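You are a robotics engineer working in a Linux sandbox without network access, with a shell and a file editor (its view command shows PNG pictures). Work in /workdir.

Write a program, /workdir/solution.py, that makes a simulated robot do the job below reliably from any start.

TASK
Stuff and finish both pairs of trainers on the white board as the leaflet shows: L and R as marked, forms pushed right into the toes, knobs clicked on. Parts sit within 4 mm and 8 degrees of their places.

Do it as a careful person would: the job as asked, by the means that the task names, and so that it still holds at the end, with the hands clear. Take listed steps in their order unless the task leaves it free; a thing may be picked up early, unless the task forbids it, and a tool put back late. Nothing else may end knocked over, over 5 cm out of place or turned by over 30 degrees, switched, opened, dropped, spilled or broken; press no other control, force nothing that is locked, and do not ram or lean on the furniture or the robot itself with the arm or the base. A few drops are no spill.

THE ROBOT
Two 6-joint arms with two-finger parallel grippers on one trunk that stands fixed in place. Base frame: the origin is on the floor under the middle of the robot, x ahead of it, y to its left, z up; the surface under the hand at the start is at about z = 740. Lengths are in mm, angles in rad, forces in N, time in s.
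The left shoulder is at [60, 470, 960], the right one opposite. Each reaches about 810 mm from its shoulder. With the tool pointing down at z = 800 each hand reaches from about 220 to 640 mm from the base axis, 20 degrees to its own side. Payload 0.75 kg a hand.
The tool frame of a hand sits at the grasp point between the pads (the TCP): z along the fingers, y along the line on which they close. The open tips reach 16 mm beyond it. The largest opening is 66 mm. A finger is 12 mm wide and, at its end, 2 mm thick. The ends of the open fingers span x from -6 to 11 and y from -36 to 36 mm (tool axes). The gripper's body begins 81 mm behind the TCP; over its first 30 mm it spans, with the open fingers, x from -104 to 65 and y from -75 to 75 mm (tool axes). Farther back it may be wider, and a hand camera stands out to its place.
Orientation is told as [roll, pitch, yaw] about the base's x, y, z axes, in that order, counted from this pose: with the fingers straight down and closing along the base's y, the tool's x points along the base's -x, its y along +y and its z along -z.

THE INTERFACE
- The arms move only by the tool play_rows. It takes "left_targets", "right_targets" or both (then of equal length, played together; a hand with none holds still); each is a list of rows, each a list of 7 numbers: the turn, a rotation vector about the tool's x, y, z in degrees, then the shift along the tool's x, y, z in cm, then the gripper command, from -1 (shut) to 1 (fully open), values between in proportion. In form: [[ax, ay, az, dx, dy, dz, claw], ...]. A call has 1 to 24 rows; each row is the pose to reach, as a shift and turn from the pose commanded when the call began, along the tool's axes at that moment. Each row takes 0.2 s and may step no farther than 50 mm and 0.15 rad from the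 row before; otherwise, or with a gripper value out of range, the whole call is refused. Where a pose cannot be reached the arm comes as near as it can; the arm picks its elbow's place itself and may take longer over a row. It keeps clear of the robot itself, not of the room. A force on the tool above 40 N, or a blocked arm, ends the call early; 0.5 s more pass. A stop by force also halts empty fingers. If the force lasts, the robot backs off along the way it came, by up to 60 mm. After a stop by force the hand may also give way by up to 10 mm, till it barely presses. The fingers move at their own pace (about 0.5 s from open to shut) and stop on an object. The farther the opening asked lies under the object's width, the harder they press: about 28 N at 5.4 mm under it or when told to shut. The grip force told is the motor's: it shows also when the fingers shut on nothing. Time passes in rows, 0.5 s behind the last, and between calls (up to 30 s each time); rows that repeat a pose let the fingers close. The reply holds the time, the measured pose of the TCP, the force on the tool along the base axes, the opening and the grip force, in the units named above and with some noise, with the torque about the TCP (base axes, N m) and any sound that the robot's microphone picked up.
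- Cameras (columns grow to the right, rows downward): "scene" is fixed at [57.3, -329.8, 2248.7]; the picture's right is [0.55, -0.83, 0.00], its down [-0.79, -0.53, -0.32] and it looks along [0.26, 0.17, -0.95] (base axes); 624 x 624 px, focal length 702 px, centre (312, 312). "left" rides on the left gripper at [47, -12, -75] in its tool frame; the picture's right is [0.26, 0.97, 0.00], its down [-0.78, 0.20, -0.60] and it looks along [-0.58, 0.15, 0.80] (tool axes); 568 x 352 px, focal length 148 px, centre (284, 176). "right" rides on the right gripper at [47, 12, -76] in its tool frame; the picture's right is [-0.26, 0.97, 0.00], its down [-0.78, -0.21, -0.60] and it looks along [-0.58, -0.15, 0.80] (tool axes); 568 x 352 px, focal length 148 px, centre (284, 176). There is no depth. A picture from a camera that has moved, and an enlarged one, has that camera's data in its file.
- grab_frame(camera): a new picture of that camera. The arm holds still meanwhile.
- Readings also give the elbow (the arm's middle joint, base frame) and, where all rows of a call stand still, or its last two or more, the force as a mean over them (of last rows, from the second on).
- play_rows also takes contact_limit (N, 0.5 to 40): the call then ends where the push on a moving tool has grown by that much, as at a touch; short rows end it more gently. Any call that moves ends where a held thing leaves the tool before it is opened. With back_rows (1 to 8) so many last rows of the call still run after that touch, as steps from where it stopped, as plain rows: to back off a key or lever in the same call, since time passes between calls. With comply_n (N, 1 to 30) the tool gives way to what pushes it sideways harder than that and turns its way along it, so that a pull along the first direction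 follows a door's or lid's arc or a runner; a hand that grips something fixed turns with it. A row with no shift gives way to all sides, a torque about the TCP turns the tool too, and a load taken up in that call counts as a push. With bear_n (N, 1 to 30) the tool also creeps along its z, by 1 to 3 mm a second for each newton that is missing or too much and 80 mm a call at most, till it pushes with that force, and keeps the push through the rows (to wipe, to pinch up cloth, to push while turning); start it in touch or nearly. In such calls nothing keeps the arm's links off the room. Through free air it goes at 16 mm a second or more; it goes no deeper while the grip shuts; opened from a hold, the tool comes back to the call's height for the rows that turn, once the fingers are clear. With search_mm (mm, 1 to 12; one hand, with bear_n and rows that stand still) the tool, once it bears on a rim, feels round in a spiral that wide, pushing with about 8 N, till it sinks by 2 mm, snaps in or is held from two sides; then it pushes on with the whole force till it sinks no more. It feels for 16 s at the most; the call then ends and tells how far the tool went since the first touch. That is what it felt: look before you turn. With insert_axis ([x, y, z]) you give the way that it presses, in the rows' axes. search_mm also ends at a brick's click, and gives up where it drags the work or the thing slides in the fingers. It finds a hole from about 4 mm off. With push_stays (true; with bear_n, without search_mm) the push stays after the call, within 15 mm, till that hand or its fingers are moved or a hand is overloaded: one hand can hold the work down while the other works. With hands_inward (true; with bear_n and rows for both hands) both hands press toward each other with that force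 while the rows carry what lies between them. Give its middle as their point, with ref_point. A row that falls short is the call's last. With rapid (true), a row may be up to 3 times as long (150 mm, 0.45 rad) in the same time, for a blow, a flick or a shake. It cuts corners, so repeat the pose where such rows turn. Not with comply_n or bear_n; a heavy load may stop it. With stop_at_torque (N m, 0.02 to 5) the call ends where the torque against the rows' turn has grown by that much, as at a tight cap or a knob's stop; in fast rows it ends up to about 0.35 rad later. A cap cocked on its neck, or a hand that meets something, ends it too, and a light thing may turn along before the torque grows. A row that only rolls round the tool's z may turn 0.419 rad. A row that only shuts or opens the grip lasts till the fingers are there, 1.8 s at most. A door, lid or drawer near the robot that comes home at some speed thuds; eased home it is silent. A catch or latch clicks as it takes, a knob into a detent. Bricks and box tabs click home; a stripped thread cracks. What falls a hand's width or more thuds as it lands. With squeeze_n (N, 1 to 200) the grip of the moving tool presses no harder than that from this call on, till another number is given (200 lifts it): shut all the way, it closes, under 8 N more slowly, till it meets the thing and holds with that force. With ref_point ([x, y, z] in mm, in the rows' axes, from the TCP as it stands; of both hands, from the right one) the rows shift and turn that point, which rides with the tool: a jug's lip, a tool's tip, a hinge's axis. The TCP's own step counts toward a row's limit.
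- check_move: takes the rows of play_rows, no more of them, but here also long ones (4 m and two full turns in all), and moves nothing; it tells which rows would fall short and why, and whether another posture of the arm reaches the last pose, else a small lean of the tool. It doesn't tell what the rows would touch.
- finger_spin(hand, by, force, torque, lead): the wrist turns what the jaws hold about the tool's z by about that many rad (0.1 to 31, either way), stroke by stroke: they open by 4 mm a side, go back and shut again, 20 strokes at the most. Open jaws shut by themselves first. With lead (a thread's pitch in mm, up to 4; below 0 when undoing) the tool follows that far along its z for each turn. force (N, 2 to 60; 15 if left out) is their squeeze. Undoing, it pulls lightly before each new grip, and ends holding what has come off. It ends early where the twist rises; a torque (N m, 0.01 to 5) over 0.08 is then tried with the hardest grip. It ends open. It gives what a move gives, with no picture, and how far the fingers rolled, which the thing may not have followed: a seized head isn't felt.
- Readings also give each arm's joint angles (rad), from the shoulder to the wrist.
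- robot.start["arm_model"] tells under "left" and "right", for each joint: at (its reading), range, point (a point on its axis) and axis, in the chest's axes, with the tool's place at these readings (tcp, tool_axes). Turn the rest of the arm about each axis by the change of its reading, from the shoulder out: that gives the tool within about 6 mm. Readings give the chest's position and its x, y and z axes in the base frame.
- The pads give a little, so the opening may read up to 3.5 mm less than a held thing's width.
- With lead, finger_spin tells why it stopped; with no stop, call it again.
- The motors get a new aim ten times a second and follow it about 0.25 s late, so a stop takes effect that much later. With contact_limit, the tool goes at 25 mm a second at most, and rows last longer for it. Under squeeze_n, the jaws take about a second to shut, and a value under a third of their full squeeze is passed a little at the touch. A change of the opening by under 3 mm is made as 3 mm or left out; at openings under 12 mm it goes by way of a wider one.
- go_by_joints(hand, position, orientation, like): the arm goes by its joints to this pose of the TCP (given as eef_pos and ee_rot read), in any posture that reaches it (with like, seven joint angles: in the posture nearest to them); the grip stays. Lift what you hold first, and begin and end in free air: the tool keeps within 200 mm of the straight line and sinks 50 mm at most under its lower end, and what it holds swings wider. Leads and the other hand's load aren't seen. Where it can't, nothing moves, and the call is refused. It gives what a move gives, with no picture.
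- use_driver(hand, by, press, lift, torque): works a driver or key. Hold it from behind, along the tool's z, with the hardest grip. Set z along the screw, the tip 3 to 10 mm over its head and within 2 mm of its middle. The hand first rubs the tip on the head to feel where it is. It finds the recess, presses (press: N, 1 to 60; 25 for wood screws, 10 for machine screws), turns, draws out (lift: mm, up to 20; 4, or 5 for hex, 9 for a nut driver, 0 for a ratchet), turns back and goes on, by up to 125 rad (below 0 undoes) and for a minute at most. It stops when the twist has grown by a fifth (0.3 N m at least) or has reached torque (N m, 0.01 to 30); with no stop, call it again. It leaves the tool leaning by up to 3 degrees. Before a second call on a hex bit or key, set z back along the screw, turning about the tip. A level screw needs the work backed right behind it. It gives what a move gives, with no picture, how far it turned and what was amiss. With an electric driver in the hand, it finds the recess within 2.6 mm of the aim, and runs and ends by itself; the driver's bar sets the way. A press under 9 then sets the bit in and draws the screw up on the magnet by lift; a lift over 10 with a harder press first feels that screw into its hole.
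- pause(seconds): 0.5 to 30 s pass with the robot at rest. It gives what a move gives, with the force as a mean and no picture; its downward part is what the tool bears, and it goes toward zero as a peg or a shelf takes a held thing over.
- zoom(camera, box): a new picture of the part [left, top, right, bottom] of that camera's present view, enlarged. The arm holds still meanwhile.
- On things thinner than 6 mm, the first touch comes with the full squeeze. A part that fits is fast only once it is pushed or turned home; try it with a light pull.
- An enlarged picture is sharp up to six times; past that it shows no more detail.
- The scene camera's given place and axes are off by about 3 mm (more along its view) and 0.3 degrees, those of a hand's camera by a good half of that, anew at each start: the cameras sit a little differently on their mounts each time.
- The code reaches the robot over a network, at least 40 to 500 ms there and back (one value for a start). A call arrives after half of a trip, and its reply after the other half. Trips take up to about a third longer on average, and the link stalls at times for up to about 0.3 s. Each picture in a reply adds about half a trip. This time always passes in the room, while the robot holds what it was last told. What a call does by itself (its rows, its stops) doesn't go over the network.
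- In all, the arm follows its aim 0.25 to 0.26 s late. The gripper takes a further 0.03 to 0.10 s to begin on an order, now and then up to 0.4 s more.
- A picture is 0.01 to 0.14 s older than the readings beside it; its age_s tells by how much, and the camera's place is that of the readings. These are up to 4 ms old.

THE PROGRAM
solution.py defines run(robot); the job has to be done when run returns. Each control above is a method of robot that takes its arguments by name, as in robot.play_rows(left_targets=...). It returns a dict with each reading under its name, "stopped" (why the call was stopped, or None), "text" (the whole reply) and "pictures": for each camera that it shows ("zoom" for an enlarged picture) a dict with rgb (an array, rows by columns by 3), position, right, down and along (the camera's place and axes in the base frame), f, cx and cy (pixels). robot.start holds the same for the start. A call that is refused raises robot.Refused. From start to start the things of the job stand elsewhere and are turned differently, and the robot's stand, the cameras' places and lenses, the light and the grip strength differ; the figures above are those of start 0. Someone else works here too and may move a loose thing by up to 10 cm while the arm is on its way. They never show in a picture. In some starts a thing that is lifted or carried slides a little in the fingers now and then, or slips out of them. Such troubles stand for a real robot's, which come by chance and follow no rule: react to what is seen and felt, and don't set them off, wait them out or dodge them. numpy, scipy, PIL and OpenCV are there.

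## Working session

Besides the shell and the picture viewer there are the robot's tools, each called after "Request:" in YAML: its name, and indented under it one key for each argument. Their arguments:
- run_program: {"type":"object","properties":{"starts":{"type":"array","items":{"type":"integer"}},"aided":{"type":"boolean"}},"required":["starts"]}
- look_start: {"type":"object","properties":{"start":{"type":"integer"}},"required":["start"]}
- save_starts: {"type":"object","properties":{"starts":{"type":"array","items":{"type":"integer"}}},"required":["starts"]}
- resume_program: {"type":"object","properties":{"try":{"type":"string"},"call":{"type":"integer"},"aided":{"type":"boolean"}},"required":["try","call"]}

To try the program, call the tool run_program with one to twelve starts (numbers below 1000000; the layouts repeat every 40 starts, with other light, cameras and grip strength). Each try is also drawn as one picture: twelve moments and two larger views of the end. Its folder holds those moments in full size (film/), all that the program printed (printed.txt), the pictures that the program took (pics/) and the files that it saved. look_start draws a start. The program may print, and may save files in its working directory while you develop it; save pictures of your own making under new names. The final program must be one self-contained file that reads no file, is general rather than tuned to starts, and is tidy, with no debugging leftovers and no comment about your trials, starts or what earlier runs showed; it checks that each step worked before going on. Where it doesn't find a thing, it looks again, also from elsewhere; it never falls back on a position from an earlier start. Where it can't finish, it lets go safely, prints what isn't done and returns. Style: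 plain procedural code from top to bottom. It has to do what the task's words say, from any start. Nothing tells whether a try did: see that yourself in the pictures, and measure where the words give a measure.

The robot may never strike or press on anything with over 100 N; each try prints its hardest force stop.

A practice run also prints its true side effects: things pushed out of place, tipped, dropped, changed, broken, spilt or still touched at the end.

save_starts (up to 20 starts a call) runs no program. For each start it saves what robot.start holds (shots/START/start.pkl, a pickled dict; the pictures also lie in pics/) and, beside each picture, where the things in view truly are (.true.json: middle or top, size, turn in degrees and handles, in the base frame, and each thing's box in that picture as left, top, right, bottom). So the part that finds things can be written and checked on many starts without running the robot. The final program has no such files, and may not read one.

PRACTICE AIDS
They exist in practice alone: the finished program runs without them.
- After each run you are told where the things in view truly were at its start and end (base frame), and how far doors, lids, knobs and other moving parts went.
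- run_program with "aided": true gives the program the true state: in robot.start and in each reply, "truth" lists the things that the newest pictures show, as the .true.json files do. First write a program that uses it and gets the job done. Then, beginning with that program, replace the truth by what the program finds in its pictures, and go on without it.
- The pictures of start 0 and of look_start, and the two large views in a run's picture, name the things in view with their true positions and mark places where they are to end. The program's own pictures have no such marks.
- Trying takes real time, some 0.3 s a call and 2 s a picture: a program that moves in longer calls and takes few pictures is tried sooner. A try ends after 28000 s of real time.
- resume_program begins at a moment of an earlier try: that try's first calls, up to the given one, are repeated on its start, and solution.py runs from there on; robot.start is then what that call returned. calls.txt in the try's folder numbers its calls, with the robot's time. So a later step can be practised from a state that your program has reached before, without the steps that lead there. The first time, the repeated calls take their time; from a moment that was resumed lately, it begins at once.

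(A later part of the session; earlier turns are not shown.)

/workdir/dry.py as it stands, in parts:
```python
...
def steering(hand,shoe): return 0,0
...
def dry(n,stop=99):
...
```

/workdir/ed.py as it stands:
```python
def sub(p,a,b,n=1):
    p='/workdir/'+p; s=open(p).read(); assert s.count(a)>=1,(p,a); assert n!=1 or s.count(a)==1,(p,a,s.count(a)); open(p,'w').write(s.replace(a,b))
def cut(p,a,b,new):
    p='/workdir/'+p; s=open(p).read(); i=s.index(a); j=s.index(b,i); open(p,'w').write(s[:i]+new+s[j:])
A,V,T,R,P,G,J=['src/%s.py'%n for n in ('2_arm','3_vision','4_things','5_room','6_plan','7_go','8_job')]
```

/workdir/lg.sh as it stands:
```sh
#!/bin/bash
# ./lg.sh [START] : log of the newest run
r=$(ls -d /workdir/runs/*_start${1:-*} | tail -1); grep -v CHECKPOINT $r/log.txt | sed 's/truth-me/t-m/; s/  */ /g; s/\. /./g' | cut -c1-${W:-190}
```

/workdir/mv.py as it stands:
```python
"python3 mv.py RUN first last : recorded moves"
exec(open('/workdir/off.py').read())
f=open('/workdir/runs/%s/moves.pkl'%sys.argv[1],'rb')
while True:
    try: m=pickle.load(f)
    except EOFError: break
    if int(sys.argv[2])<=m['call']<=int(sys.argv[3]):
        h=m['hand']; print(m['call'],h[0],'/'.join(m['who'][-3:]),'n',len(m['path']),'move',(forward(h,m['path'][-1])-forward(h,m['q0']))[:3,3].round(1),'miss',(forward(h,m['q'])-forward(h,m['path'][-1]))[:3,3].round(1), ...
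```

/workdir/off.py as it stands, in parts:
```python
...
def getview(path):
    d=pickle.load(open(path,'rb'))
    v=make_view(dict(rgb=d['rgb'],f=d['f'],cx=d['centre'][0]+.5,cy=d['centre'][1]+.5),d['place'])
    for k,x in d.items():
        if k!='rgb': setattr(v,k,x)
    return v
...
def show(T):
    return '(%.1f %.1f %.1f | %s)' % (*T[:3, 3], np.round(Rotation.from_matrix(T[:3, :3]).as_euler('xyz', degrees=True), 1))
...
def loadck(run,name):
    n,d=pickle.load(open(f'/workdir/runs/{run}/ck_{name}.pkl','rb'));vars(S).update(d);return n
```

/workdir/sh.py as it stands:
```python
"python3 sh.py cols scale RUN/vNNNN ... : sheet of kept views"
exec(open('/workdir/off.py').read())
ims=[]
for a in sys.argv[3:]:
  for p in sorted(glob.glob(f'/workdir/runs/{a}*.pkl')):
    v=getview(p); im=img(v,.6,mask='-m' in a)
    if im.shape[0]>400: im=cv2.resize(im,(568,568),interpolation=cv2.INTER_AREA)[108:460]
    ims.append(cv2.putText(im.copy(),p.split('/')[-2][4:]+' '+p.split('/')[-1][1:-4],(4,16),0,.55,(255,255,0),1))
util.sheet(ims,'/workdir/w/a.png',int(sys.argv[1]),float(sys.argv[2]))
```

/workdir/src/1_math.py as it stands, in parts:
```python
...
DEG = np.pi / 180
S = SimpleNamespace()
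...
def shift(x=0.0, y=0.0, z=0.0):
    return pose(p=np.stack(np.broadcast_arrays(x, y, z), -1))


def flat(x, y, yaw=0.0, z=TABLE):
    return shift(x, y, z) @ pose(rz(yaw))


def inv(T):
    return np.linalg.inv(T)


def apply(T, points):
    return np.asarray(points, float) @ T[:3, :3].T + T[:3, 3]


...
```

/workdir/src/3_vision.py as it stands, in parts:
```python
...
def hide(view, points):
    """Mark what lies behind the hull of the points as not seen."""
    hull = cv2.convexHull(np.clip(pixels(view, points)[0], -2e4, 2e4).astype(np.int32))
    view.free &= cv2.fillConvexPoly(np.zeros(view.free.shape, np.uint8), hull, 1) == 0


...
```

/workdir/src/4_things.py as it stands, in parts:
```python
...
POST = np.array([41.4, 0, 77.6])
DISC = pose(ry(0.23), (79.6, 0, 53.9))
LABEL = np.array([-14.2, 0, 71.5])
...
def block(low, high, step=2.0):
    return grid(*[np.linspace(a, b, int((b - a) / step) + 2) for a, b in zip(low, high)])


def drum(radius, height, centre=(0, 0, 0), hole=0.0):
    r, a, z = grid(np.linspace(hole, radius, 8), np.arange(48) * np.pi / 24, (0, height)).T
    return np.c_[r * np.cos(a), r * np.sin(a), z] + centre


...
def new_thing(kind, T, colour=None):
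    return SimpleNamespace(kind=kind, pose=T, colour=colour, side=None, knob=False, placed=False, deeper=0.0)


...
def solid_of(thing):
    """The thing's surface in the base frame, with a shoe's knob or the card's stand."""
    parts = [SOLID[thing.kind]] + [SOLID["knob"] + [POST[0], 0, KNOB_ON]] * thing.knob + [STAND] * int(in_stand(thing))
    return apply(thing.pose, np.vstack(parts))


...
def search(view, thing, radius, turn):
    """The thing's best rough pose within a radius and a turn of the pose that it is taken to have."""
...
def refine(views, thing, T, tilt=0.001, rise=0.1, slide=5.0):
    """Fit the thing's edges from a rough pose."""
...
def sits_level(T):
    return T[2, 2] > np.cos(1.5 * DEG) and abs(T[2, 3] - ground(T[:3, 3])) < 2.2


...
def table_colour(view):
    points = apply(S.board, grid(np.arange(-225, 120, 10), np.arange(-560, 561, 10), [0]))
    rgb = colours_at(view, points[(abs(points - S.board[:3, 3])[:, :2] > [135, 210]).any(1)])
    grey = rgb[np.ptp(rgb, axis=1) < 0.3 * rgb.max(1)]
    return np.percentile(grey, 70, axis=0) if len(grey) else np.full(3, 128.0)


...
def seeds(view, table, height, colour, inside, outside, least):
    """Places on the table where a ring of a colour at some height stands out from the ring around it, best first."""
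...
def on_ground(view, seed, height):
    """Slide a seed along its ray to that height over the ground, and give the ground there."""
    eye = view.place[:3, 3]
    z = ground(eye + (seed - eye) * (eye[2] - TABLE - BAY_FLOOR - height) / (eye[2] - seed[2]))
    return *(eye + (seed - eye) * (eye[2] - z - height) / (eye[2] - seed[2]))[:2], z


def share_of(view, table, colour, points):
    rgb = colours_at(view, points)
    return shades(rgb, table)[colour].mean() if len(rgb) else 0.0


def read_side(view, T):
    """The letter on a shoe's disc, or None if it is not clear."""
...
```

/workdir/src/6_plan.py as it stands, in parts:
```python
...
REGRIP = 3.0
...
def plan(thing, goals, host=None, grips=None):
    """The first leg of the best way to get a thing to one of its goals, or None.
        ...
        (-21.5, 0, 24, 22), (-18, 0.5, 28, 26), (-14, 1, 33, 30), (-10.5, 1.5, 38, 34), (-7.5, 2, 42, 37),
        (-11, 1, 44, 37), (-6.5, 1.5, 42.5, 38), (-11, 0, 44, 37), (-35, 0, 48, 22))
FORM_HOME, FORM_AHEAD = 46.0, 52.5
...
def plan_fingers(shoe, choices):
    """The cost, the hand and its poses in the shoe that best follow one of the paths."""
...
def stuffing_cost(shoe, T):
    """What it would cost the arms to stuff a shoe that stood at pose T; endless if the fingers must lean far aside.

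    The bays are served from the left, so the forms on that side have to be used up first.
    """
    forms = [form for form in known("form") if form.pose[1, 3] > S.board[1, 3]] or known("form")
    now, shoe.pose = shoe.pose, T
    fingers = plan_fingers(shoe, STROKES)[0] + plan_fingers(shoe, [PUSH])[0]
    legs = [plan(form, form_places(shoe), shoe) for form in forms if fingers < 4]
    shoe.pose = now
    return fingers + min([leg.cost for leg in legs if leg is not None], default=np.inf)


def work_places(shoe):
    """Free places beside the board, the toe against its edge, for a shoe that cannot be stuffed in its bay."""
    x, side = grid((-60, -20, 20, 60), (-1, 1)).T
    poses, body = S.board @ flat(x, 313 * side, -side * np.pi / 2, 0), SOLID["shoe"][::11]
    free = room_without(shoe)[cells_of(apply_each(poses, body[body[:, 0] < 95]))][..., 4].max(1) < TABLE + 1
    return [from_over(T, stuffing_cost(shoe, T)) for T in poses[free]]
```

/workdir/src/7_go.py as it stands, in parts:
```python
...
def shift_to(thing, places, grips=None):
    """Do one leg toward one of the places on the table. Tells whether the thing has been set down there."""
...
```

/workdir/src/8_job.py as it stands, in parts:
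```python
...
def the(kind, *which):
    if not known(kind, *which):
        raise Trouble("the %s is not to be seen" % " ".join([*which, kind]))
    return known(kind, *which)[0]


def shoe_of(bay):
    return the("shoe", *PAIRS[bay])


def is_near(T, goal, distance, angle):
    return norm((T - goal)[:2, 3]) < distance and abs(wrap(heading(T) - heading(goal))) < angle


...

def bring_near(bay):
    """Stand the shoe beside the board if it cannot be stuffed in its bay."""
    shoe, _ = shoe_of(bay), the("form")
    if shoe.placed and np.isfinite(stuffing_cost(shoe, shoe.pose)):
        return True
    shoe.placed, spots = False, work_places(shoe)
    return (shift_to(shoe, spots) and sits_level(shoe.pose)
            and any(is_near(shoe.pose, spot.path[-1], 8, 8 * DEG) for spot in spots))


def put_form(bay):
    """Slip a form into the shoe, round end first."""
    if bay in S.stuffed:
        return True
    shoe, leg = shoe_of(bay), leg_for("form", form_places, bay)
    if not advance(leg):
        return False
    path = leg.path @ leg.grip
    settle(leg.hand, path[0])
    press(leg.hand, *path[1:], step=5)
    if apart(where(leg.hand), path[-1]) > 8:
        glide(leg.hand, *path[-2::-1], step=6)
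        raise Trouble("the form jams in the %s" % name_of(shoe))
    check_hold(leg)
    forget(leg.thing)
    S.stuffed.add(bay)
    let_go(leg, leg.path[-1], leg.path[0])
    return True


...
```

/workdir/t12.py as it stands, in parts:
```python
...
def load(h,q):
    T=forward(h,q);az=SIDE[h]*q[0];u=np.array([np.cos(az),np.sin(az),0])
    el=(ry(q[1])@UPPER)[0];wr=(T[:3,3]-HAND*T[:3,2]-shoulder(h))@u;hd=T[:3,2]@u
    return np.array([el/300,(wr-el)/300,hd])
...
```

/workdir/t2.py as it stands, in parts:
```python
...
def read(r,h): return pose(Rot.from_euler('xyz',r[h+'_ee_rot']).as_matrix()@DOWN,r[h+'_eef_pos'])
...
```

```bash
cd /workdir; ./lg.sh | grep -v sight | cut -c1-200
```

```text
[241] fingers 0.0 left
[247] G tip -29 4.1 46 form -36.0 -1.1 -0
[253] G tip -30 -1.1 47 form -31.0 -2.2 -0
[259] G tip -30 0.4 49 form -24.0 -1.3 -0
[265] G tip -32 -2.0 51 form -17.0 -1.4 1
[271] G tip -31 -2.2 51 form -9.0 -0.5 1
[277] G tip -30 -0.7 51 form 9.0 -1.0 1
[283] G tip -55 -0.1 40 form 9.0 -1.0 1
[285] G tip -49 -0.8 37 form 9.0 -1.0 1
[287] G tip -43 1.9 34 form 14.0 -0.2 0
[289] G tip -36 0.9 36 form 21.0 -1.1 1
[291] G tip -27 2.9 36 form 29.0 -1.2 1
[293] dragged -58,-2,51 -29,4,46 -58,-1,51 -30,-1,47 -59,-1,51 -30,0,49 -58,-2,51 -32,-2,51 -58,-2,51 -31,-2,51 -60,-2,50 -30,-1,51 -58,0,42 -55,-0,40 -49,-1,37 -43,2,34 -36,1,36 -27,3,36 CO
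[293] fingers 0.0 left
[300] G tip -32 -0.3 26 form 29.0 -1.2 1
[302] G tip -22 -0.4 23 form 31.0 -1.2 -0
[304] G tip -18 -0.1 26 form 34.0 -1.9 -1
[306] G tip -15 0.9 32 form 37.0 -1.0 -2
[308] G tip -12 1.6 37 form 40.0 -1.1 -2
[310] G tip -9 1.6 41 form 42.0 -1.2 -2
[312] G tip -12 1.6 42 form 42.0 -1.2 -2
[314] G tip -5 -0.3 44 form 49.0 -2.4 -1
[321] RESULT seen 48.5 33/36 shoe (11.9 145.6 8.0 @1.6) tilt 0 form [48.-2.4 35.] yaw -2 tilt 0
[321] pushed True -44,2,41 -32,-0,26 -22,-0,23 -18,-0,26 -15,1,32 -12,2,37 -9,2,41 -12,2,42 -5,-0,44 -6,-0,44
```

```bash
cd /workdir; cat dry.py; cat d.sh
```

```text
"kinematic dry run of the real steps: python3 dry.py N... (N<20 real layouts, else mixed and jittered ones)"
exec(open('/workdir/t23.py').read().split("if __name__")[0])
import io, contextlib
def layout(n):
    rng=np.random.default_rng(n); setup(n%20)
    if n>=20:
        far=lambda: max(min(norm((t.pose[:3,3]-shoulder(h))[:2]) for h in SIDE) for t in S.things)
        old=S.board; B=[L[j][0] for j in range(20) if abs(L[j][0][0,3]-old[0,3])<60 and abs(L[j][0][1,3]-old[1,3])<65]
        for _ in range(20):
            new=B[rng.integers(len(B))]; D=new@inv(old)
            if max(min(norm(((D@t.pose)[:3,3]-shoulder(h))[:2]) for h in SIDE) for t in S.things)<690: break
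        else: new=old; D=np.eye(4)
        S.board=new; S.room=bare_room()
        for t in S.things: t.pose=D@t.pose
        for t in S.things:
            room=room_without(t); pts=apply(inv(t.pose),solid_of(t))[::7]
            for _ in range(30):
                T=shift(*rng.uniform(-30,30,2))@t.pose@pose(rz(rng.uniform(-1,1)*(0.12 if t.kind=='card' else 0.45)+np.pi*(t.kind in('form','shoe') and rng.random()<0.15)))
                P=apply(T,pts)
                if room[cells_of(P)][:,5].max()<TABLE+1 and apply(inv(S.board),P)[:,0].min()>-232: t.pose=T; break
    for h in SIDE:
        e=np.r_[rng.normal(0,1,12)*ERROR_SIZE[:12]*0.6,np.zeros(6)]*(n>=20)
        S.arm[h]=SimpleNamespace(errors=e,load=0.0,claw=1.0,leg=None,q=park_angles(h),lost=False,width=66)
    S.stuffed,S.missed_at,S.stand_was,S.robot=set(),None,None,SimpleNamespace(Refused=KeyError)
def follow(hand,path,**k): S.arm[hand].q=np.array(path[-1]); S.snapped=True
def set_claw(hand,width,**k):
    a=S.arm[hand]; a.claw=width/33-1; a.width=np.mean(a.leg.grips.widths) if a.leg else width
def sight(hand,thing,radius=7):
    if thing.kind=='card' and not in_stand(thing): thing.pose=slot_pose()
    return True
def measure_grip(leg): pass
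def steering(hand,shoe): return 0,0
def look_into(shoe): return 46
def survey(): clear_hands()
def review(bay): return True
_fetch=fetch
def fetch(leg):
    OUT.append('%s%s%.0f%s'%(leg.thing.kind[0],leg.hand[0].upper(),leg.cost,'' if leg.last else '>(%s)'%rel(leg.path[-1]))); _fetch(leg)
def dry(n,stop=99):
    global OUT
    layout(n); OUT=[]; t0=time.time(); steps=list_steps(); ok=True
    for i,st in list(enumerate(steps))[1:stop]:
        buf=io.StringIO()
        with contextlib.redirect_stdout(buf):
            try: ok=any(st[1](*st[2:]) for _ in range(14))
            except Trouble as e: print(e); ok=False
        if buf.getvalue() or not ok: OUT.append('[%s %d %s%s: %s]'%('NOTE' if ok else 'FAILED',i,st[1].__name__,st[2:],buf.getvalue().strip()))
        if not ok: break
    print(n,S.board[:2,3].round(),'OK' if ok else 'FAIL','%.0fs'%(time.time()-t0),' '.join(OUT),flush=True)
if __name__=='__main__':
    for n in sys.argv[1:]: dry(int(n))
#!/bin/bash
# ./d.sh FIRST LAST OUT : dry runs on two processors
cd /workdir; export OMP_NUM_THREADS=1 OPENBLAS_NUM_THREADS=1
seq $1 $2 | xargs -P2 -n2 python3 dry.py > w/$3.txt 2>&1
```

```bash
cd /workdir; python3 - <<'E'
exec(open('/workdir/ed.py').read())
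sub(P,"    return fingers + min([leg.cost","    return 4 * fingers + min([leg.cost")
cut(J,'def bring_near(bay):','def put_form','''def bring_near(bay):
    """Stand the shoe beside the board if it cannot be stuffed well in its bay."""
    shoe, _ = shoe_of(bay), the("form")
    cost = stuffing_cost(shoe, shoe.pose) - 2 * REGRIP if shoe.placed else np.inf
    spots = [spot for spot in work_places(shoe) if spot.cost < cost] if cost > 0 else []
    if np.isfinite(cost) and (not spots or plan(shoe, spots) is None):
        return True
    shoe.placed = False
    return (shift_to(shoe, spots) and sits_level(shoe.pose)
            and any(is_near(shoe.pose, spot.path[-1], 8, 8 * DEG) for spot in spots))


''')
sub(P,"(-11, 1, 44, 37), (-6.5, 1.5, 42.5, 38)","(-11, 1, 44, 37), (-8, 2, 42.5, 38)")
sub('dry.py',"def steering(hand,shoe): return 0,0\n","""_fi=fingers_into
def fingers_into(shoe,ch): OUT.append('F%.1f'%plan_fingers(shoe,ch)[0]); return _fi(shoe,ch)
""")
sub('dry.py',"for n in sys.argv[1:]: dry(int(n))","for n in sys.argv[1:]: dry(int(n),int(os.environ.get('STOP',99)))")
sub('dry.py',"import io, contextlib","import io, contextlib, os")
E
time STOP=26 ./d.sh 0 19 d1; sort -n w/d1.txt | cut -c1-330
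```

```text
0 [487. -28.] OK 14s sR7 sL3 sL4 sR3 fL3 F0.0 F0.0 fL5 F0.0 F0.0 fR3 F0.0 F0.0 fR3 F0.0 F0.2
1 [437. -37.] OK 25s sR4 sL3 sL4 sR3 fL4 F0.0 F0.0 fL6>(-167,250,0@-149) fL3 F0.0 F0.0 fR3 F0.0 F0.0 fR4 F0.0 F0.9
2 [487.  68.] OK 21s sR7>(-35,-150,16@90) sL3 sL3 sL3 sR3 fL3 F0.0 F0.0 fL3 F0.0 F0.0 fR7 F0.0 F0.2 fR3 F0.0 F0.0
3 [587. -30.] OK 34s sR8>(-35,50,16@90) sL4 sL9>(-35,-50,16@119) sR4 sL7>(120,450,0@90) sL4 sR3 sR4 fL4 F0.0 F0.0 sL11>(-45,300,0@-30) sL6 fL3 F0.0 F0.0 sL7>(10,350,0@-30) sL4 fR5 F0.8 F0.0 fR3 F0.0 F0.9
4 [487.  18.] OK 12s sR7>(-35,-50,16@119) sL3 sL3 sL3 sR3 fL3 F0.0 F0.0 fL3 F0.0 F0.0 fR4 F0.0 F0.0 fR3 F0.0 F0.2
5 [537.  66.] OK 23s sR7>(-35,-150,16@59) sL3 sL3 sL3 sR3 fL3 F0.0 F0.0 fL4 F0.0 F0.0 sR7 fR3 F0.0 F0.0 sR4 fR4 F0.0 F0.9
6 [587.  15.] OK 29s sR9>(-35,-50,16@-90) sL4 sL9>(-35,-50,16@90) sR4 sL3 sR4 sR3 fL4 F0.0 F0.0 sL6 fL3 F0.0 F0.0 sL3 sR7 fR3 F0.0 F0.0 sR4 fR4 F0.0 F0.9
7 [487.  72.] OK 24s sR7>(3,-50,8@180) sL3 sL3 sL3 sR3 fL3 F0.0 F0.0 fL6>(-167,250,0@-149) fL3 F0.0 F0.0 fR6 F0.0 F0.0 fR4 F0.0 F0.9
8 [487.  16.] OK 15s sR7>(-35,-50,16@119) sL3 sL3 sL3 sR3 fL3 F0.0 F0.0 fL6 F0.0 F0.0 fR4 F0.0 F0.0 fR3 F0.0 F0.9
9 [487. -86.] OK 29s sR4 sL10>(0,-49,16@59) sR3 sL6>(65,450,0@0) sL3 sR3 sR3 fL3 F0.0 F0.0 fR4 F0.0 F0.0 fR4 F0.0 F0.0 fL6>(-203,250,0@90) fR3 F0.0 F0.9
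10 [487. 119.] OK 22s sR6>(3,-150,8@180) sL3 sL3 sL3 sR3 fL3 F0.0 F0.2 fL4 F0.0 F0.0 fR6>(-185,-300,0@-59) fL3 F0.0 F0.0 fR5 F0.0 F1.1
11 [437. -40.] OK 11s sR7>(3,150,8@180) sL3 sL3 sL5 sR3 fL3 F0.0 F0.0 fL5 F0.0 F0.0 fR3 F0.0 F0.0 fR3 F0.0 F0.0
12 [587.  65.] OK 21s sR8>(-35,-50,16@-90) sL3 sL6>(10,450,0@150) sL3 sL4 sR6>(65,-450,0@-90) sR3 fL4 F0.0 F0.0 fL4 F0.0 F0.0 sR8 fR3 F0.0 F0.0 sR5 sR6 fR3 F0.0 F0.0 sR3
13 [537. 115.] OK 27s sR7>(-35,-150,16@59) sL3 sL3 sL3 sR3 fL3 F0.0 F0.2 fL6 F0.0 F0.0 sR12>(10,-300,0@29) sR6 fR3 F0.0 F0.0 sR8>(10,-300,0@29) sR5 fR5 F0.3 F0.6
14 [587.  23.] OK 21s sR8>(-35,-50,16@-59) sL4 sL8>(3,-50,8@180) sR4 sL3 sR4 sR3 fL4 F0.0 F0.0 sL7 fL4 F0.0 F0.0 sL3 sR7 fR3 F0.0 F0.0 sR4 fR4 F0.0 F0.2
15 [537.  69.] OK 26s sR7>(-35,-150,16@59) sL3 sL3 sL5 sR3 fL3 F0.0 F0.0 fL6>(-167,250,0@29) fL3 F0.0 F0.0 sR7 fR3 F0.0 F0.0 sR4 fR4 F0.0 F0.2
16 [587.  12.] OK 28s sR9>(0,-50,16@59) sL4 sL9>(-35,-50,16@90) sR4 sL4 sR4 sR3 fL4 F0.0 F0.0 sL7 fL3 F0.0 F0.0 sL4 sR7 fR4 F0.0 F0.0 sR4 fR4 F0.0 F0.9
17 [537.  66.] OK 26s sR7>(-35,-50,16@-59) sL3 sL3 sL3 sR3 fL3 F0.0 F0.0 fL3 F0.0 F0.0 sR7 fR3 F0.0 F0.0 sR4 sR7 fR4 F0.0 F0.0 sR3
18 [587. -42.] OK 38s sR8>(-35,50,16@59) sL3 sL11>(-90,400,0@90) sL8>(3,50,8@180) sR4 sL8>(10,450,0@0) sL5 sR3 sR3 fL8>(-185,450,0@-120) fL4 F0.1 F0.0 sL8 fL3 F0.0 F0.0 sL5 fR5 F0.3 F0.0 sR6 fR3 F0.0 F0.0 sR3
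19 [487. 115.] OK 24s sR7>(3,-150,8@0) sL3 sL3 sL3 sR3 fL3 F0.0 F0.2 fL3 F0.0 F0.0 fR7>(-185,-300,0@-59) fL3 F0.0 F0.0 fR5 F0.0 F0.9
real	4m13.137s
user	7m28.512s
sys	0m19.040s
```

```bash
cd /workdir; awk '/STEP 11 /,0' runs/067_start53/log.txt | cut -c1-200 | head -70
```

```text
[282] STEP 11 bring_near (1,) cpu 13
[282]   fingers 0.0 left
[282]   fingers 0.0 left
[282] CHECKPOINT 12 call 282 clock 426.0
[282] STEP 12 put_form (1,) cpu 13
[282]  leg form cost 4.3 left 1 to (-12.1 49.8 81.0 @-1.3) 
[286]   sight form True 38/64 (-172.5 279.3 -0.0 @5.6) moved [-0.4  0.7] truth-me [ 0.6 -0.1  0. ] yaw -0.6 tilt 0/0
[294]   held width 49.1 q [ 0.62  0.72  1.05  0.01  1.45 -2.54] truth-me [-2.4 -3.6  2.2] yaw 1.1 tilt 46/45
[295] Trouble: the form is not held well
[295] RECOVER
[304]   let go dp [ 6.  -0.9  7. ] dr [-0.5 -2.5  0.1] 38.5
[317] survey True (-541.2 -110.6 -740.0 @0.0)  off [ 4.46 -4.3   0.  ]
[317]  leg form cost 4.3 left 1 to (-12.1 49.8 81.0 @-1.3) 
[320]   sight form True 43/64 (-173.0 276.4 -0.0 @12.7) moved [-0.5 -2.9] truth-me [ 0.2 -0.2  0. ] yaw -0.7 tilt 0/0
[327]   held width 54.2 q [ 0.62  0.72  1.05  0.02  1.45 -2.55] truth-me [ 1.6 -0.2 -0.6] yaw 0.3 tilt 45/44
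[329] Trouble: the form jams in the black R shoe
[329] RECOVER
[339]   let go dp [ 1.5 -0.7  0.9] dr [-0.2 -0.5 -0.1] 53.8
[352] survey True (-541.2 -110.6 -740.0 @0.0)  off [ 4.46 -4.3   0.  ]
[352]  leg form cost 4.1 left 1 to (-12.1 49.8 81.0 @-1.3) 
[355]   sight form True 45/64 (-174.5 275.4 -0.0 @12.9) moved [-1.5 -1. ] truth-me [-0.4 -0.2  0. ] yaw 0.1 tilt 0/0
[362]   held width 54.2 q [ 0.62  0.71  1.06  0.01  1.44 -2.55] truth-me [ 1.6  0.4 -0.3] yaw 0.4 tilt 45/44
[364] Trouble: the form jams in the black R shoe
[364] RECOVER
[371]   let go dp [0.6 0.2 0.5] dr [-0.3 -0.2  0.3] 54.0
[384] survey True (-541.2 -110.6 -740.0 @0.0)  off [ 4.46 -4.3   0.  ]
[384]  leg form cost 4.5 left 1 to (-12.1 49.8 81.0 @-1.3) 
[387]   sight form True 41/64 (-176.0 275.3 -0.0 @13.5) moved [-1.5 -0.1] truth-me [ 0.2 -0.1  0. ] yaw -0.4 tilt 0/0
[394]   held width 54.2 q [ 0.62  0.72  1.06  0.01  1.45 -2.55] truth-me [ 1.  0. -1.] yaw -0.8 tilt 45/45
[396]   let go dp [0.5 1.8 0.8] dr [-0.1 -0.1  0.9] 53.6
[399]   AFTER shoe (37.2 44.2 6.0 @-25.0) tilt 9 form [-42.5  -0.4  76. ] yaw 35 tilt 39
[399] CHECKPOINT 13 call 399 clock 640.9
[399] STEP 13 drag_form (1,) cpu 25
[399]   fingers 0.0 left
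[401]   sight black R shoe False 19/80 (2.9 49.5 8.0 @-1.3) moved [0. 0.] truth-me [34.3 -5.2 12. ] yaw -23.6 tilt 9/0
[401] Trouble: the black R shoe is not where it was
[401] RECOVER
[414] lookout [511.25 110.48 740.  ] True
[416] lookout [511.29 240.48 740.  ] True
[416] lookout [631.25 110.45 740.  ] False
[418] lookout [631.29 240.45 740.  ] True
[422] lookout [511.22 -19.52 740.  ] True
[422] lookout [631.22 -19.55 740.  ] False
[425] lookout [371.25 110.52 740.  ] True
[427] lookout [371.29 240.52 740.  ] True
[429] lookout [631.32 370.45 740.  ] True
[431] lookout [511.32 370.48 740.  ] True
[433] lookout [371.22 -19.48 740.  ] True
[435] lookout [371.32 370.52 740.  ] True
[438] lookout [ 631.18 -149.55  740.  ] True
[440] lookout [ 511.18 -149.52  740.  ] True
[442] lookout [ 371.18 -149.48  740.  ] True
[445] lookout [511.36 500.48 740.  ] True
[447] lookout [631.36 500.45 740.  ] True
[449] lookout [371.36 500.52 740.  ] True
[452] lookout [ 511.15 -279.52  740.  ] True
[454] lookout [ 631.15 -279.55  740.  ] True
[456] lookout [ 371.15 -279.48  740.  ] True
[459] lookout [511.39 630.48 740.  ] True
[461] lookout [631.39 630.45 740.  ] True
[463] lookout [371.39 630.52 740.  ] True
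[466] lookout [ 511.11 -409.52  740.  ] True
[468] lookout [ 631.11 -409.55  740.  ] True
[470] lookout [ 371.11 -409.48  740.  ] True
[471] survey False (-541.2 -110.6 -740.0 @0.0) black_L_shoe(3.1 150.8 8.0 @-1.2) orange_L_shoe(4.2 -48.5 8.0 @-0.1) orange_R_shoe(4.6 -150.0 8.0 @-0.3) card(-171.8 -172.1 5.0 @-88.8) form(-151.0 -282.
[471] Trouble: the black R shoe is not to be seen
[471] RECOVER
[482] lookout [511.25 110.48 740.  ] True
[484] lookout [511.29 240.48 740.  ] True
[484] lookout [631.25 110.45 740.  ] False
```

```bash
cd /workdir; grep -n "CHECKPOINT 12" runs/067_start53/log.txt; sed -n '294,296p;328,329p;363,364p;395,397p' runs/067_start53/calls.txt | cut -c1-260; python3 mv.py 067_start53 294 296;  python3 mv.py 067_start53 327 330; python3 mv.py 067_start53 362 365; python3 mv.py 067_start53 394 398; ls runs/067_start53/v02[89]* runs/067_start53/v03*; python3 sh.py 2 1 067_start53/v0294 067_start53/v0327 067_start53/v0362 067_start53/v0399
```

```text
107:[282] CHECKPOINT 12 call 282 clock 426.0
294 451.6 s zoom
295 456.9 s play_rows
296 461.4 s play_rows
328 514.5 s play_rows
329 519.1 s play_rows
363 576.0 s play_rows
364 580.6 s play_rows
395 630.7 s play_rows
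396 636.0 s play_rows
397 638.4 s play_rows
294 l put_form/press/glide n 22 move [ 50.   -2.9 -49.3] miss [-0.  -0.3  0.4] q [ 0.6   0.83  1.02 -0.08  1.23 -2.53] [-18.1, 11.4, 0.4] 48.4
295 l put_back/reach/travel n 18 move [-174.4  223.7  -25. ] miss [ 0.9 -1.5  1.2] q [ 0.49  0.11  2.68 -2.22  0.43 -0.42] [-1.2, -0.8, 3.9] 47.3
296 l set_down/come_down/glide n 4 move [ -1.5   0.5 -44.5] miss [ 1.3 -0.7  1.8] q [ 0.5   0.33  2.67 -2.48  0.59 -0.12] [-6.3, 3.3, 10.0] 47.0
327 l put_form/press/glide n 22 move [ 49.1  -2.5 -50.1] miss [-4.  -6.3  4.1] q [ 0.61  0.82  1.02 -0.07  1.23 -2.53] [-24.0, 11.5, 4.3] 53.8
328 l persist/put_form/glide n 19 move [-45.5   8.2  45.8] miss [-0.8 -0.5 -0.9] q [ 0.62  0.72  1.05  0.02  1.45 -2.55] [1.1, 0.8, -8.2] 53.8
329 l put_back/reach/travel n 14 move [-123.3  218.6  -73.4] miss [ 1.7 -0.3  0.7] q [ 0.57  0.14  2.65 -1.96  0.5  -0.5 ] [1.4, -2.7, 4.9] 53.8
330 l set_down/come_down/glide n 4 move [ -2.4  -0.6 -44.2] miss [ 0.8 -0.   1.7] q [ 0.57  0.35  2.64 -2.24  0.59 -0.18] [-4.4, 4.7, 8.7] 53.8
362 l put_form/press/glide n 22 move [ 50.1  -2.9 -49.9] miss [-4.1 -5.5  4.4] q [ 0.61  0.82  1.02 -0.07  1.23 -2.53] [-19.6, 9.3, 6.0] 53.8
363 l persist/put_form/glide n 19 move [-45.4   7.4  45.5] miss [-0.   0.1 -1.6] q [ 0.62  0.72  1.04  0.02  1.45 -2.56] [0.4, 0.2, -7.4] 53.8
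364 l put_back/reach/travel n 14 move [-125.8  217.   -72.7] miss [2.6 0.5 1.8] q [ 0.57  0.13  2.65 -1.94  0.5  -0.52] [1.4, -3.2, 5.2] 53.8
365 l set_down/come_down/glide n 4 move [ -3.3  -1.4 -45.3] miss [1.1 0.8 0.8] q [ 0.57  0.35  2.64 -2.23  0.6  -0.17] [-3.0, 5.7, 9.5] 53.8
394 l put_form/settle/glide n 1 move [ 1.  -1.4  1.3] miss [-0.2 -0.2  0.8] q [ 0.62  0.72  1.05  0.02  1.45 -2.55] [-19.0, 13.5, -1.6] 54.2
395 l put_form/press/glide n 22 move [ 49.8  -1.7 -50.6] miss [0.5 1.8 0.8] q [ 0.6   0.82  1.03 -0.08  1.22 -2.53] [-19.8, 12.4, 1.6] 53.6
397 l put_form/let_go/glide n 8 move [-50.   -0.1  48.9] miss [-0.7  1.4 -2.6] q [ 0.62  0.72  1.06  0.01  1.45 -2.55] [11.7, -8.2, -4.2] 65.7
runs/067_start53/v0282_sight_shoe.pkl
runs/067_start53/v0286_sight_form.pkl
runs/067_start53/v0294_held.pkl
runs/067_start53/v0316_table.pkl
runs/067_start53/v0320_sight_form.pkl
runs/067_start53/v0327_held.pkl
runs/067_start53/v0351_table.pkl
runs/067_start53/v0355_sight_form.pkl
runs/067_start53/v0362_held.pkl
runs/067_start53/v0383_table.pkl
runs/067_start53/v0387_sight_form.pkl
runs/067_start53/v0394_held.pkl
runs/067_start53/v0399_after.pkl
```

View /workdir/w/a.png

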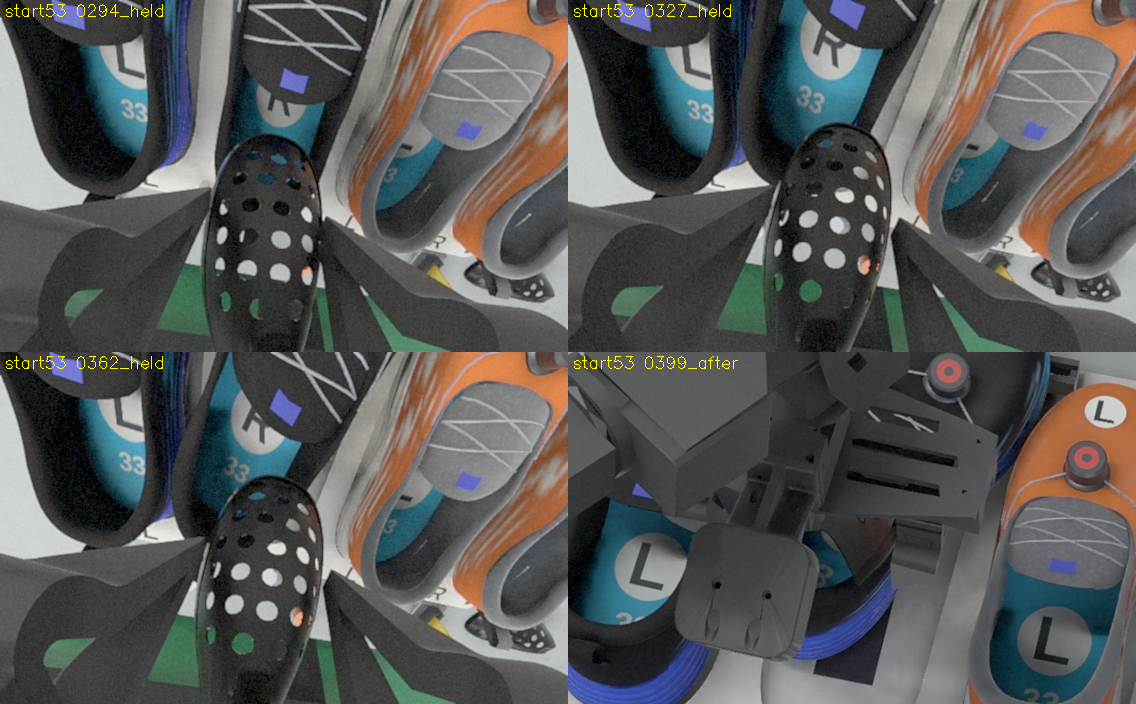

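```bash
cd /workdir; cat src/5_room.py; python3 sh.py 1 1 067_start53/v0471 2>/dev/null; ls runs/067_start53/ | grep "v04" | head -8
```

```text
# ---------------------------------------------------------------- keeping clear
# The room is a map of heights. Widened by each radius, it tells how far a point is from everything.

CELL, MAP_CORNER, MAP_SHAPE = 2.5, np.array([-100.0, -900.0]), (440, 720)
RADII = np.array([0, 2.5, 5, 7.5, 10, 15, 20], np.float32)


def shell(low, high, step=10.0):
    points = block(low, high, step)
    return points[((points == low) | (points == high)).any(1)]


def hand_shape(hand, opening):
    """Points on the fingers, their rail, the two cameras and the wrist, in the tool frame."""
    fingers = [(x, side * (opening / 2 + y), 16 - s) for s in range(0, 90, 6) for side in (-1, 1)
               for x in np.linspace(max(-3 - 0.47 * s, -28), min(7 + 0.38 * s, 33), 2 + s // 12)
               for y in (0, min(2 + 0.45 * s, 32))]
    y = 12 * SIDE[hand]
    return np.vstack([fingers, shell((-25, -80, -99), (28, 80, -73)), shell((-112, -25, -138), (-55, 25, -95)),
                      shell((38, y - 12, -95), (65, y + 12, -70)), shell((-35, -35, -220), (22, 35, -99), 14)])


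def bare_room():
    """The heights of the table, the board, the leaflet, the benches beside and the robot's stand."""
    cells = MAP_CORNER + CELL * grid(*map(np.arange, MAP_SHAPE))
    x, y = (apply(inv(S.board), np.c_[cells, np.zeros(len(cells))])[:, :2]).T
    from_base = np.hypot(cells[:, 0] - 60, abs(cells[:, 1]) - 470)
    layers = [BOARD_TOP * ((abs(x) < 129) & (abs(y) < 203)), SLOT_TOP * ((abs(x - SLOT) < 8) & (abs(y) < 31)),
              PEG_TOP * (np.hypot(x - PEGS["black"][0], abs(y) - PEGS["black"][1]) < 5),
              np.clip(2.1 * (x - 135), 0, 290) * (abs(y) < 320), 100 * (abs(y) > 680), 600 * (x > 400),
              (PLATE[1] - TABLE) * (cells[:, 0] < PLATE[0]), 120 * (from_base < 110), 230 * (from_base < 70)]
    return TABLE + np.max(layers, axis=0).reshape(MAP_SHAPE).astype(np.float32)


def cells_of(points):
    i = np.clip(((points[..., :2] - MAP_CORNER) / CELL + 0.5).astype(int), 0, np.array(MAP_SHAPE) - 1)
    return i[..., 0], i[..., 1]


def room_without(*left_out, floor=0.0):
    """The widened height maps with all things but some, and nothing lower than floor over the table."""
    heights = np.maximum(S.room, np.float32(TABLE + floor))
    for thing in S.things:
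        if all(thing is not other for other in left_out):
            points = solid_of(thing)
            np.maximum.at(heights, cells_of(points), points[:, 2].astype(np.float32))
    discs = [cv2.getStructuringElement(cv2.MORPH_ELLIPSE, (int(2 * r / CELL) + 1,) * 2) for r in RADII]
    return np.stack([cv2.dilate(heights, disc) for disc in discs], -1)


def clearance(room, poses, points, lift=0.0):
    """How far the points stay from everything at each pose, up to the largest radius."""
    placed = apply_each(poses, points).astype(np.float32)
    over = (placed[..., 2] + np.float32(lift))[..., None] - room[cells_of(placed)]
    return np.minimum(over, RADII).max(-1).min(-1)


def hand_clearance(room, hand, poses, opening):
    """The hand's clearance; the fingertips may come right down to what they reach for."""
    points = hand_shape(hand, opening)
    return clearance(room, poses, points, np.clip(0.2 * (points[:, 2] + 24), 0, 8))


# ---------------------------------------------------------------- routes through free air

def raised_path(hand, start, end, rise, turn):
    """Up by rise, across and down. With a turn the hand keeps its tilt, else the wrist's joints turn evenly."""
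    u = np.linspace(-0.25, 1.25, 73)
    t, up = np.clip(u, 0, 1), np.clip(3 - 4 * abs(u - 0.5), 0, 1)
    even = start + t[:, None] * (end - start)
    poses = forward(hand, even)
    w = wrist(hand, poses)
    longest = max(norm(w).max(), 590)
    w[:, 2] += rise * up
    w *= np.minimum(1, longest / norm(w))[:, None]
    R = poses[:, :3, :3]
    if turn is not None:
        R = rz(turn * t) @ R[0]
        R = Rotation.from_rotvec(t[:, None] * rotvec(poses[-1] @ pose(R[-1].T))).as_matrix() @ R
    path = inverse(hand, pose(R, shoulder(hand) + w + HAND * R[..., 2]))
    return path if turn is not None else np.c_[path[:, :3], even[:, 3:]]


def route(hand, start, end, room, opening, cargo=None, level=False):
    """The lowest clear way between two postures as rows of joint angles, slower near things; or None."""
    turns = [None]
    if level:
        short = heading(forward(hand, end) @ inv(forward(hand, start)))
        turns = [short, short - 2 * np.pi * np.sign(short)]
    for rise in (0, 25, 55, 90, 130, 190):
        for turn in turns:
            path = raised_path(hand, start, end, rise, turn)
            if not allowed(path).all() and allowed(start) or abs(np.diff(path, axis=0)).max() > 0.45:
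                continue
            poses = true_tool(hand, path)
            gaps = hand_clearance(room, hand, poses, opening)
            if cargo is not None:
                gaps = np.minimum(gaps, clearance(room, poses, cargo))
            if gaps[12:-12].min() < 10 or gaps[:12].min() < min(gaps[0], 10) - 3 or gaps[-12:].min() < min(gaps[-1], 10) - 3:
                continue
            pace = np.max([apart(poses[1:], poses[:-1]) / np.clip(2.2 * gaps[1:], 16, 44),
                           norm(rotvec(inv(poses[:-1]) @ poses[1:])) / 0.13, abs(np.diff(path, axis=0)).max(1) / 0.25], 0)
            along = np.r_[0, np.cumsum(pace + 1e-6)]
            return resample(path, along, np.linspace(0, along[-1], int(along[-1]) + 2)[1:])
    return None
v0401_sight_shoe.pkl
v0411_table.pkl
v0414_lookout.pkl
v0416_lookout.pkl
v0418_lookout.pkl
v0422_lookout.pkl
v0425_lookout.pkl
v0427_lookout.pkl
```

```bash
cd /workdir; cat off.py; python3 - <<'E'
import pickle,cv2,numpy as np
v=pickle.load(open('runs/067_start53/v0411_table.pkl','rb'))
im=v['rgb']; print(im.shape)
C=np.linalg.inv(v['place']); p=C@np.array([570,150,800,1]); uv=v['f']*p[:2]/p[2]+v['centre']; u,w=uv.astype(int)
a=cv2.resize(im[w-150:w+150,u-200:u+200],None,fx=2,fy=2)
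b=pickle.load(open('runs/067_start53/v0414_lookout.pkl','rb'))['rgb']; b=cv2.resize(b,(800,496))
cv2.imwrite('w/a.png',np.vstack([a,b])[...,::-1])
E
```

```text
"offline helper: loads the real code"
import pickle,glob,json,sys
import util
for f in sorted(glob.glob('/workdir/src/*.py')): exec(compile(open(f).read(),f,'exec'))
np.set_printoptions(precision=2,suppress=True,linewidth=200)
def getview(path):
    d=pickle.load(open(path,'rb'))
    v=make_view(dict(rgb=d['rgb'],f=d['f'],cx=d['centre'][0]+.5,cy=d['centre'][1]+.5),d['place'])
    for k,x in d.items():
        if k!='rgb': setattr(v,k,x)
    return v
def views(run,tag='*'): return [getview(p) for p in sorted(glob.glob(f'/workdir/runs/{run}/v*_{tag}.pkl'))]
def img(v,g=0.7,mask=False):
    im=(255*(v.rgb/255)**g).astype(np.uint8)
    if mask: im[~v.free]=im[~v.free]//2+np.array([90,0,0],np.uint8)
    return im
def draw(im,v,P,col=(255,255,0),r=0,k=1):
    uv,d=pixels(v,np.asarray(P)[...,:3].reshape(-1,3))
    for (a,b),z in zip(uv,d):
        if z>5 and abs(a)<3000 and abs(b)<3000: cv2.circle(im,(int(round((a+.5)*k-.5)),int(round((b+.5)*k-.5))),r,col,-1)
    return im
def show(T):
    return '(%.1f %.1f %.1f | %s)' % (*T[:3, 3], np.round(Rotation.from_matrix(T[:3, :3]).as_euler('xyz', degrees=True), 1))
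def true_pose(t):
    return flat(*t['centre'][:2], (t['yaw'] + 90) * DEG, t['foot_top_z'][0])
def loadck(run,name):
    n,d=pickle.load(open(f'/workdir/runs/{run}/ck_{name}.pkl','rb'));vars(S).update(d);return n
(1872, 1872, 3)
```

View /workdir/w/a.png

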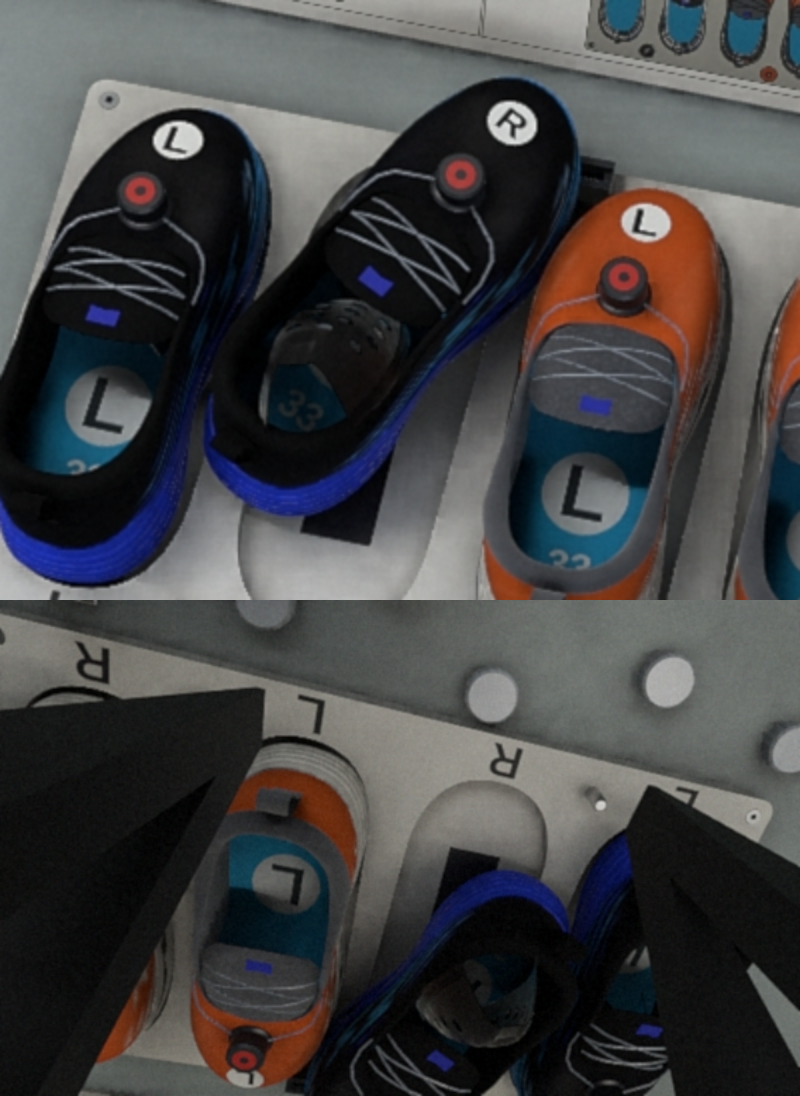

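```bash
cd /workdir; cat > t87.py <<'E'
exec(open('/workdir/off.py').read())
loadck('067_start53','13')
v=getview('runs/067_start53/v0411_table.pkl')
S.things=[t for t in S.things if not(t.kind=='shoe' and t.colour=='black' and t.side=='R')]
v.free=v.rgb.any(2)
for t in S.things: hide(v,solid_of(t))
table=table_colour(v)
for seed in seeds(v, table, POST[2], "red", (3, 5), (7, 9), 0.3):
    x, y, z = on_ground(v, seed, POST[2]); print('seed',seed,x,y,z)
    poses = flat(x, y, np.arange(90) * np.pi / 45, z) @ shift(-POST[0])
    marks = [share_of(v, table, "white", apply(T @ DISC, drum(9, 0)[-96::4]))
             + share_of(v, table, "blue", apply(T, LABEL + block((-2, -4, 0), (2, 4, 0)))) for T in poses]
    shoe = new_thing("shoe", poses[np.argmax(marks)]); print(show(shoe.pose),max(marks))
    rough=search(v,shoe,3,0.1); print(show(rough))
    for d in ((0.01,1),(0.15,8),(0.3,15)):
        f=refine([v],shoe,rough,*d); print(d,show(f.pose),f.met,f.shown)
        f=refine([v],shoe,f.pose,*d); print('  again',show(f.pose),f.met,f.shown,read_side(v,f.pose))
print([t for t in v.truth if 'black trainer' in t['name']])
E
python3 t87.py
```

```text
seed [623.26 136.45 817.6 ] 618.9953673133142 135.31004015362456 748.0
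(582.4 154.7 748.0 | [  0.   0. -28.]) 1.1991501
(581.4 154.7 748.0 | [  0.   0. -28.])
(0.01, 1) (581.4 154.4 748.0 | [  0.2  -0.1 -26.6]) 73 146
  again (581.7 154.4 747.9 | [  0.3  -0.3 -26.7]) 69 146 None
(0.15, 8) (587.1 154.0 747.2 | [  1.6  -4.2 -28.2]) 85 146
  again (590.5 159.0 748.4 | [  7.1  -5.3 -26.4]) 94 146 R
(0.3, 15) (585.9 155.8 749.0 | [  2.7  -3.2 -27.9]) 73 146
  again (588.9 159.9 750.3 | [  7.8  -4.4 -25.9]) 88 146 R
seed [744.28 226.42 817.6 ] 744.2835217437505 226.4163288547104 740.0
(737.1 267.2 740.0 | [  0.   0. -80.]) 0.98437905
(734.1 268.3 740.0 | [  0.    0.  -74.3])
(0.01, 1) (733.2 268.5 740.1 | [  0.    0.1 -71.2]) 34 144
  again (733.1 268.4 740.2 | [  0.1   0.2 -71.4]) 37 144 L
(0.15, 8) (732.5 272.4 742.2 | [  0.5   4.  -71.9]) 38 144
  again (732.0 273.2 742.9 | [  2.2   4.5 -69.2]) 37 144 L
(0.3, 15) (733.6 272.4 741.9 | [  1.3   3.6 -72.4]) 36 144
  again (731.0 273.5 744.6 | [  2.6   4.9 -68.5]) 44 144 L
seed [737.28 201.42 817.6 ] 737.2768690604466 201.41819256066734 740.0
(730.1 242.2 740.0 | [  0.   0. -80.]) 1.0327361
(732.2 241.7 740.0 | [  0.    0.  -85.7])
(0.01, 1) (731.9 241.1 740.0 | [ -0.   -0.  -86.2]) 33 144
  again (731.2 240.7 739.9 | [  0.    0.  -85.5]) 32 144 R
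(0.15, 8) (727.7 241.8 743.2 | [ -2.9   1.1 -85.6]) 37 144
  again (723.0 241.5 744.2 | [ -5.3   1.6 -83.7]) 31 143 R
(0.3, 15) (722.8 240.7 743.6 | [ -6.6   0.6 -84.8]) 35 142
  again (720.4 241.1 746.9 | [ -7.2   1.4 -83.8]) 35 142 R
seed [719.29 234.42 817.6 ] 719.2856515669541 234.4229815026049 740.0
(729.3 274.6 740.0 | [   0.    0. -104.]) 0.62284255
(725.2 278.4 740.0 | [  0.    0.  -98.3])
(0.01, 1) (725.0 278.4 739.9 | [  0.   -0.1 -98.2]) 30 144
  again (725.2 278.4 739.9 | [ -0.   -0.1 -98.4]) 33 144 L
(0.15, 8) (722.2 278.9 740.2 | [ -2.3   0.1 -97.9]) 33 144
  again (723.2 278.7 739.6 | [ -1.7  -0.  -98.1]) 36 144 L
(0.3, 15) (722.6 279.0 740.4 | [ -1.9   0.3 -97.8]) 31 144
  again (723.3 279.3 739.9 | [ -1.6   0.5 -97.8]) 28 144 L
seed [741.23  31.42 817.6 ] 741.2316289868671 31.417134111243573 740.0
(725.7 69.8 740.0 | [  0.   0. -68.]) 0.46222323
(724.7 69.5 740.0 | [  0.    0.  -70.9])
(0.01, 1) (723.7 70.1 739.9 | [  0.   -0.1 -70.3]) 24 144
  again (724.2 70.2 739.9 | [  0.1  -0.1 -70.8]) 22 144 L
(0.15, 8) (722.0 66.4 739.6 | [ -2.6  -1.8 -70. ]) 24 144
  again (726.5 63.5 738.4 | [ -0.7  -5.6 -70.2]) 25 144 L
(0.3, 15) (721.7 63.0 738.3 | [ -4.4  -4.9 -72.7]) 21 144
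  again (721.5 59.4 736.7 | [ -5.7  -8.7 -75.8]) 33 144 L
seed [742.22   5.42 817.6 ] 742.2247099030433 5.416868914635916 740.0
(726.7 43.8 740.0 | [  0.   0. -68.]) 0.62064505
(723.8 44.0 740.0 | [  0.    0.  -65.1])
(0.01, 1) (722.4 43.7 739.9 | [  0.   -0.  -64.8]) 19 144
  again (722.1 43.5 739.9 | [  0.1  -0.  -63.9]) 20 145 R
(0.15, 8) (722.5 44.5 739.8 | [ -0.6   1.1 -65.9]) 22 144
  again (721.4 47.2 740.7 | [  0.9   2.7 -63.5]) 21 145 R
(0.3, 15) (719.5 47.6 741.8 | [ -1.    4.3 -63.9]) 21 146
  again (713.6 49.0 743.7 | [ -3.8   7.2 -62.6]) 23 145 R
seed [713.28 209.42 817.6 ] 713.2789988482411 209.4245790913151 740.0
(720.5 250.2 740.0 | [   0.    0. -100.]) 0.5565849
(723.5 249.8 740.0 | [   0.     0.  -102.9])
(0.01, 1) (723.4 250.9 740.0 | [  -0.1    0.  -103.1]) 33 144
  again (723.5 250.8 739.8 | [  -0.1   -0.1 -103.3]) 33 144 R
(0.15, 8) (721.9 250.8 739.5 | [  -1.7   -0.2 -103.3]) 34 144
  again (723.1 250.2 738.8 | [  -1.3   -0.5 -103.8]) 33 144 R
(0.3, 15) (720.9 250.6 740.3 | [  -2.2   -0.2 -103.2]) 35 144
  again (722.4 251.9 739.5 | [  -1.4    0.6 -102.8]) 32 144 R
[{'name': 'small black trainer', 'centre': [539.0, 266.0, 795.0], 'size': [81.0, 222.0, 94.0], 'yaw': -92.0, 'tilt': 0, 'foot_top_z': [748.0, 842.0]}, {'name': 'small black trainer', 'centre': [574.0, 159.0, 807.0], 'size': [81.0, 222.0, 94.0], 'yaw': -115.0, 'tilt': 9, 'foot_top_z': [746.0, 868.0]}]
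```

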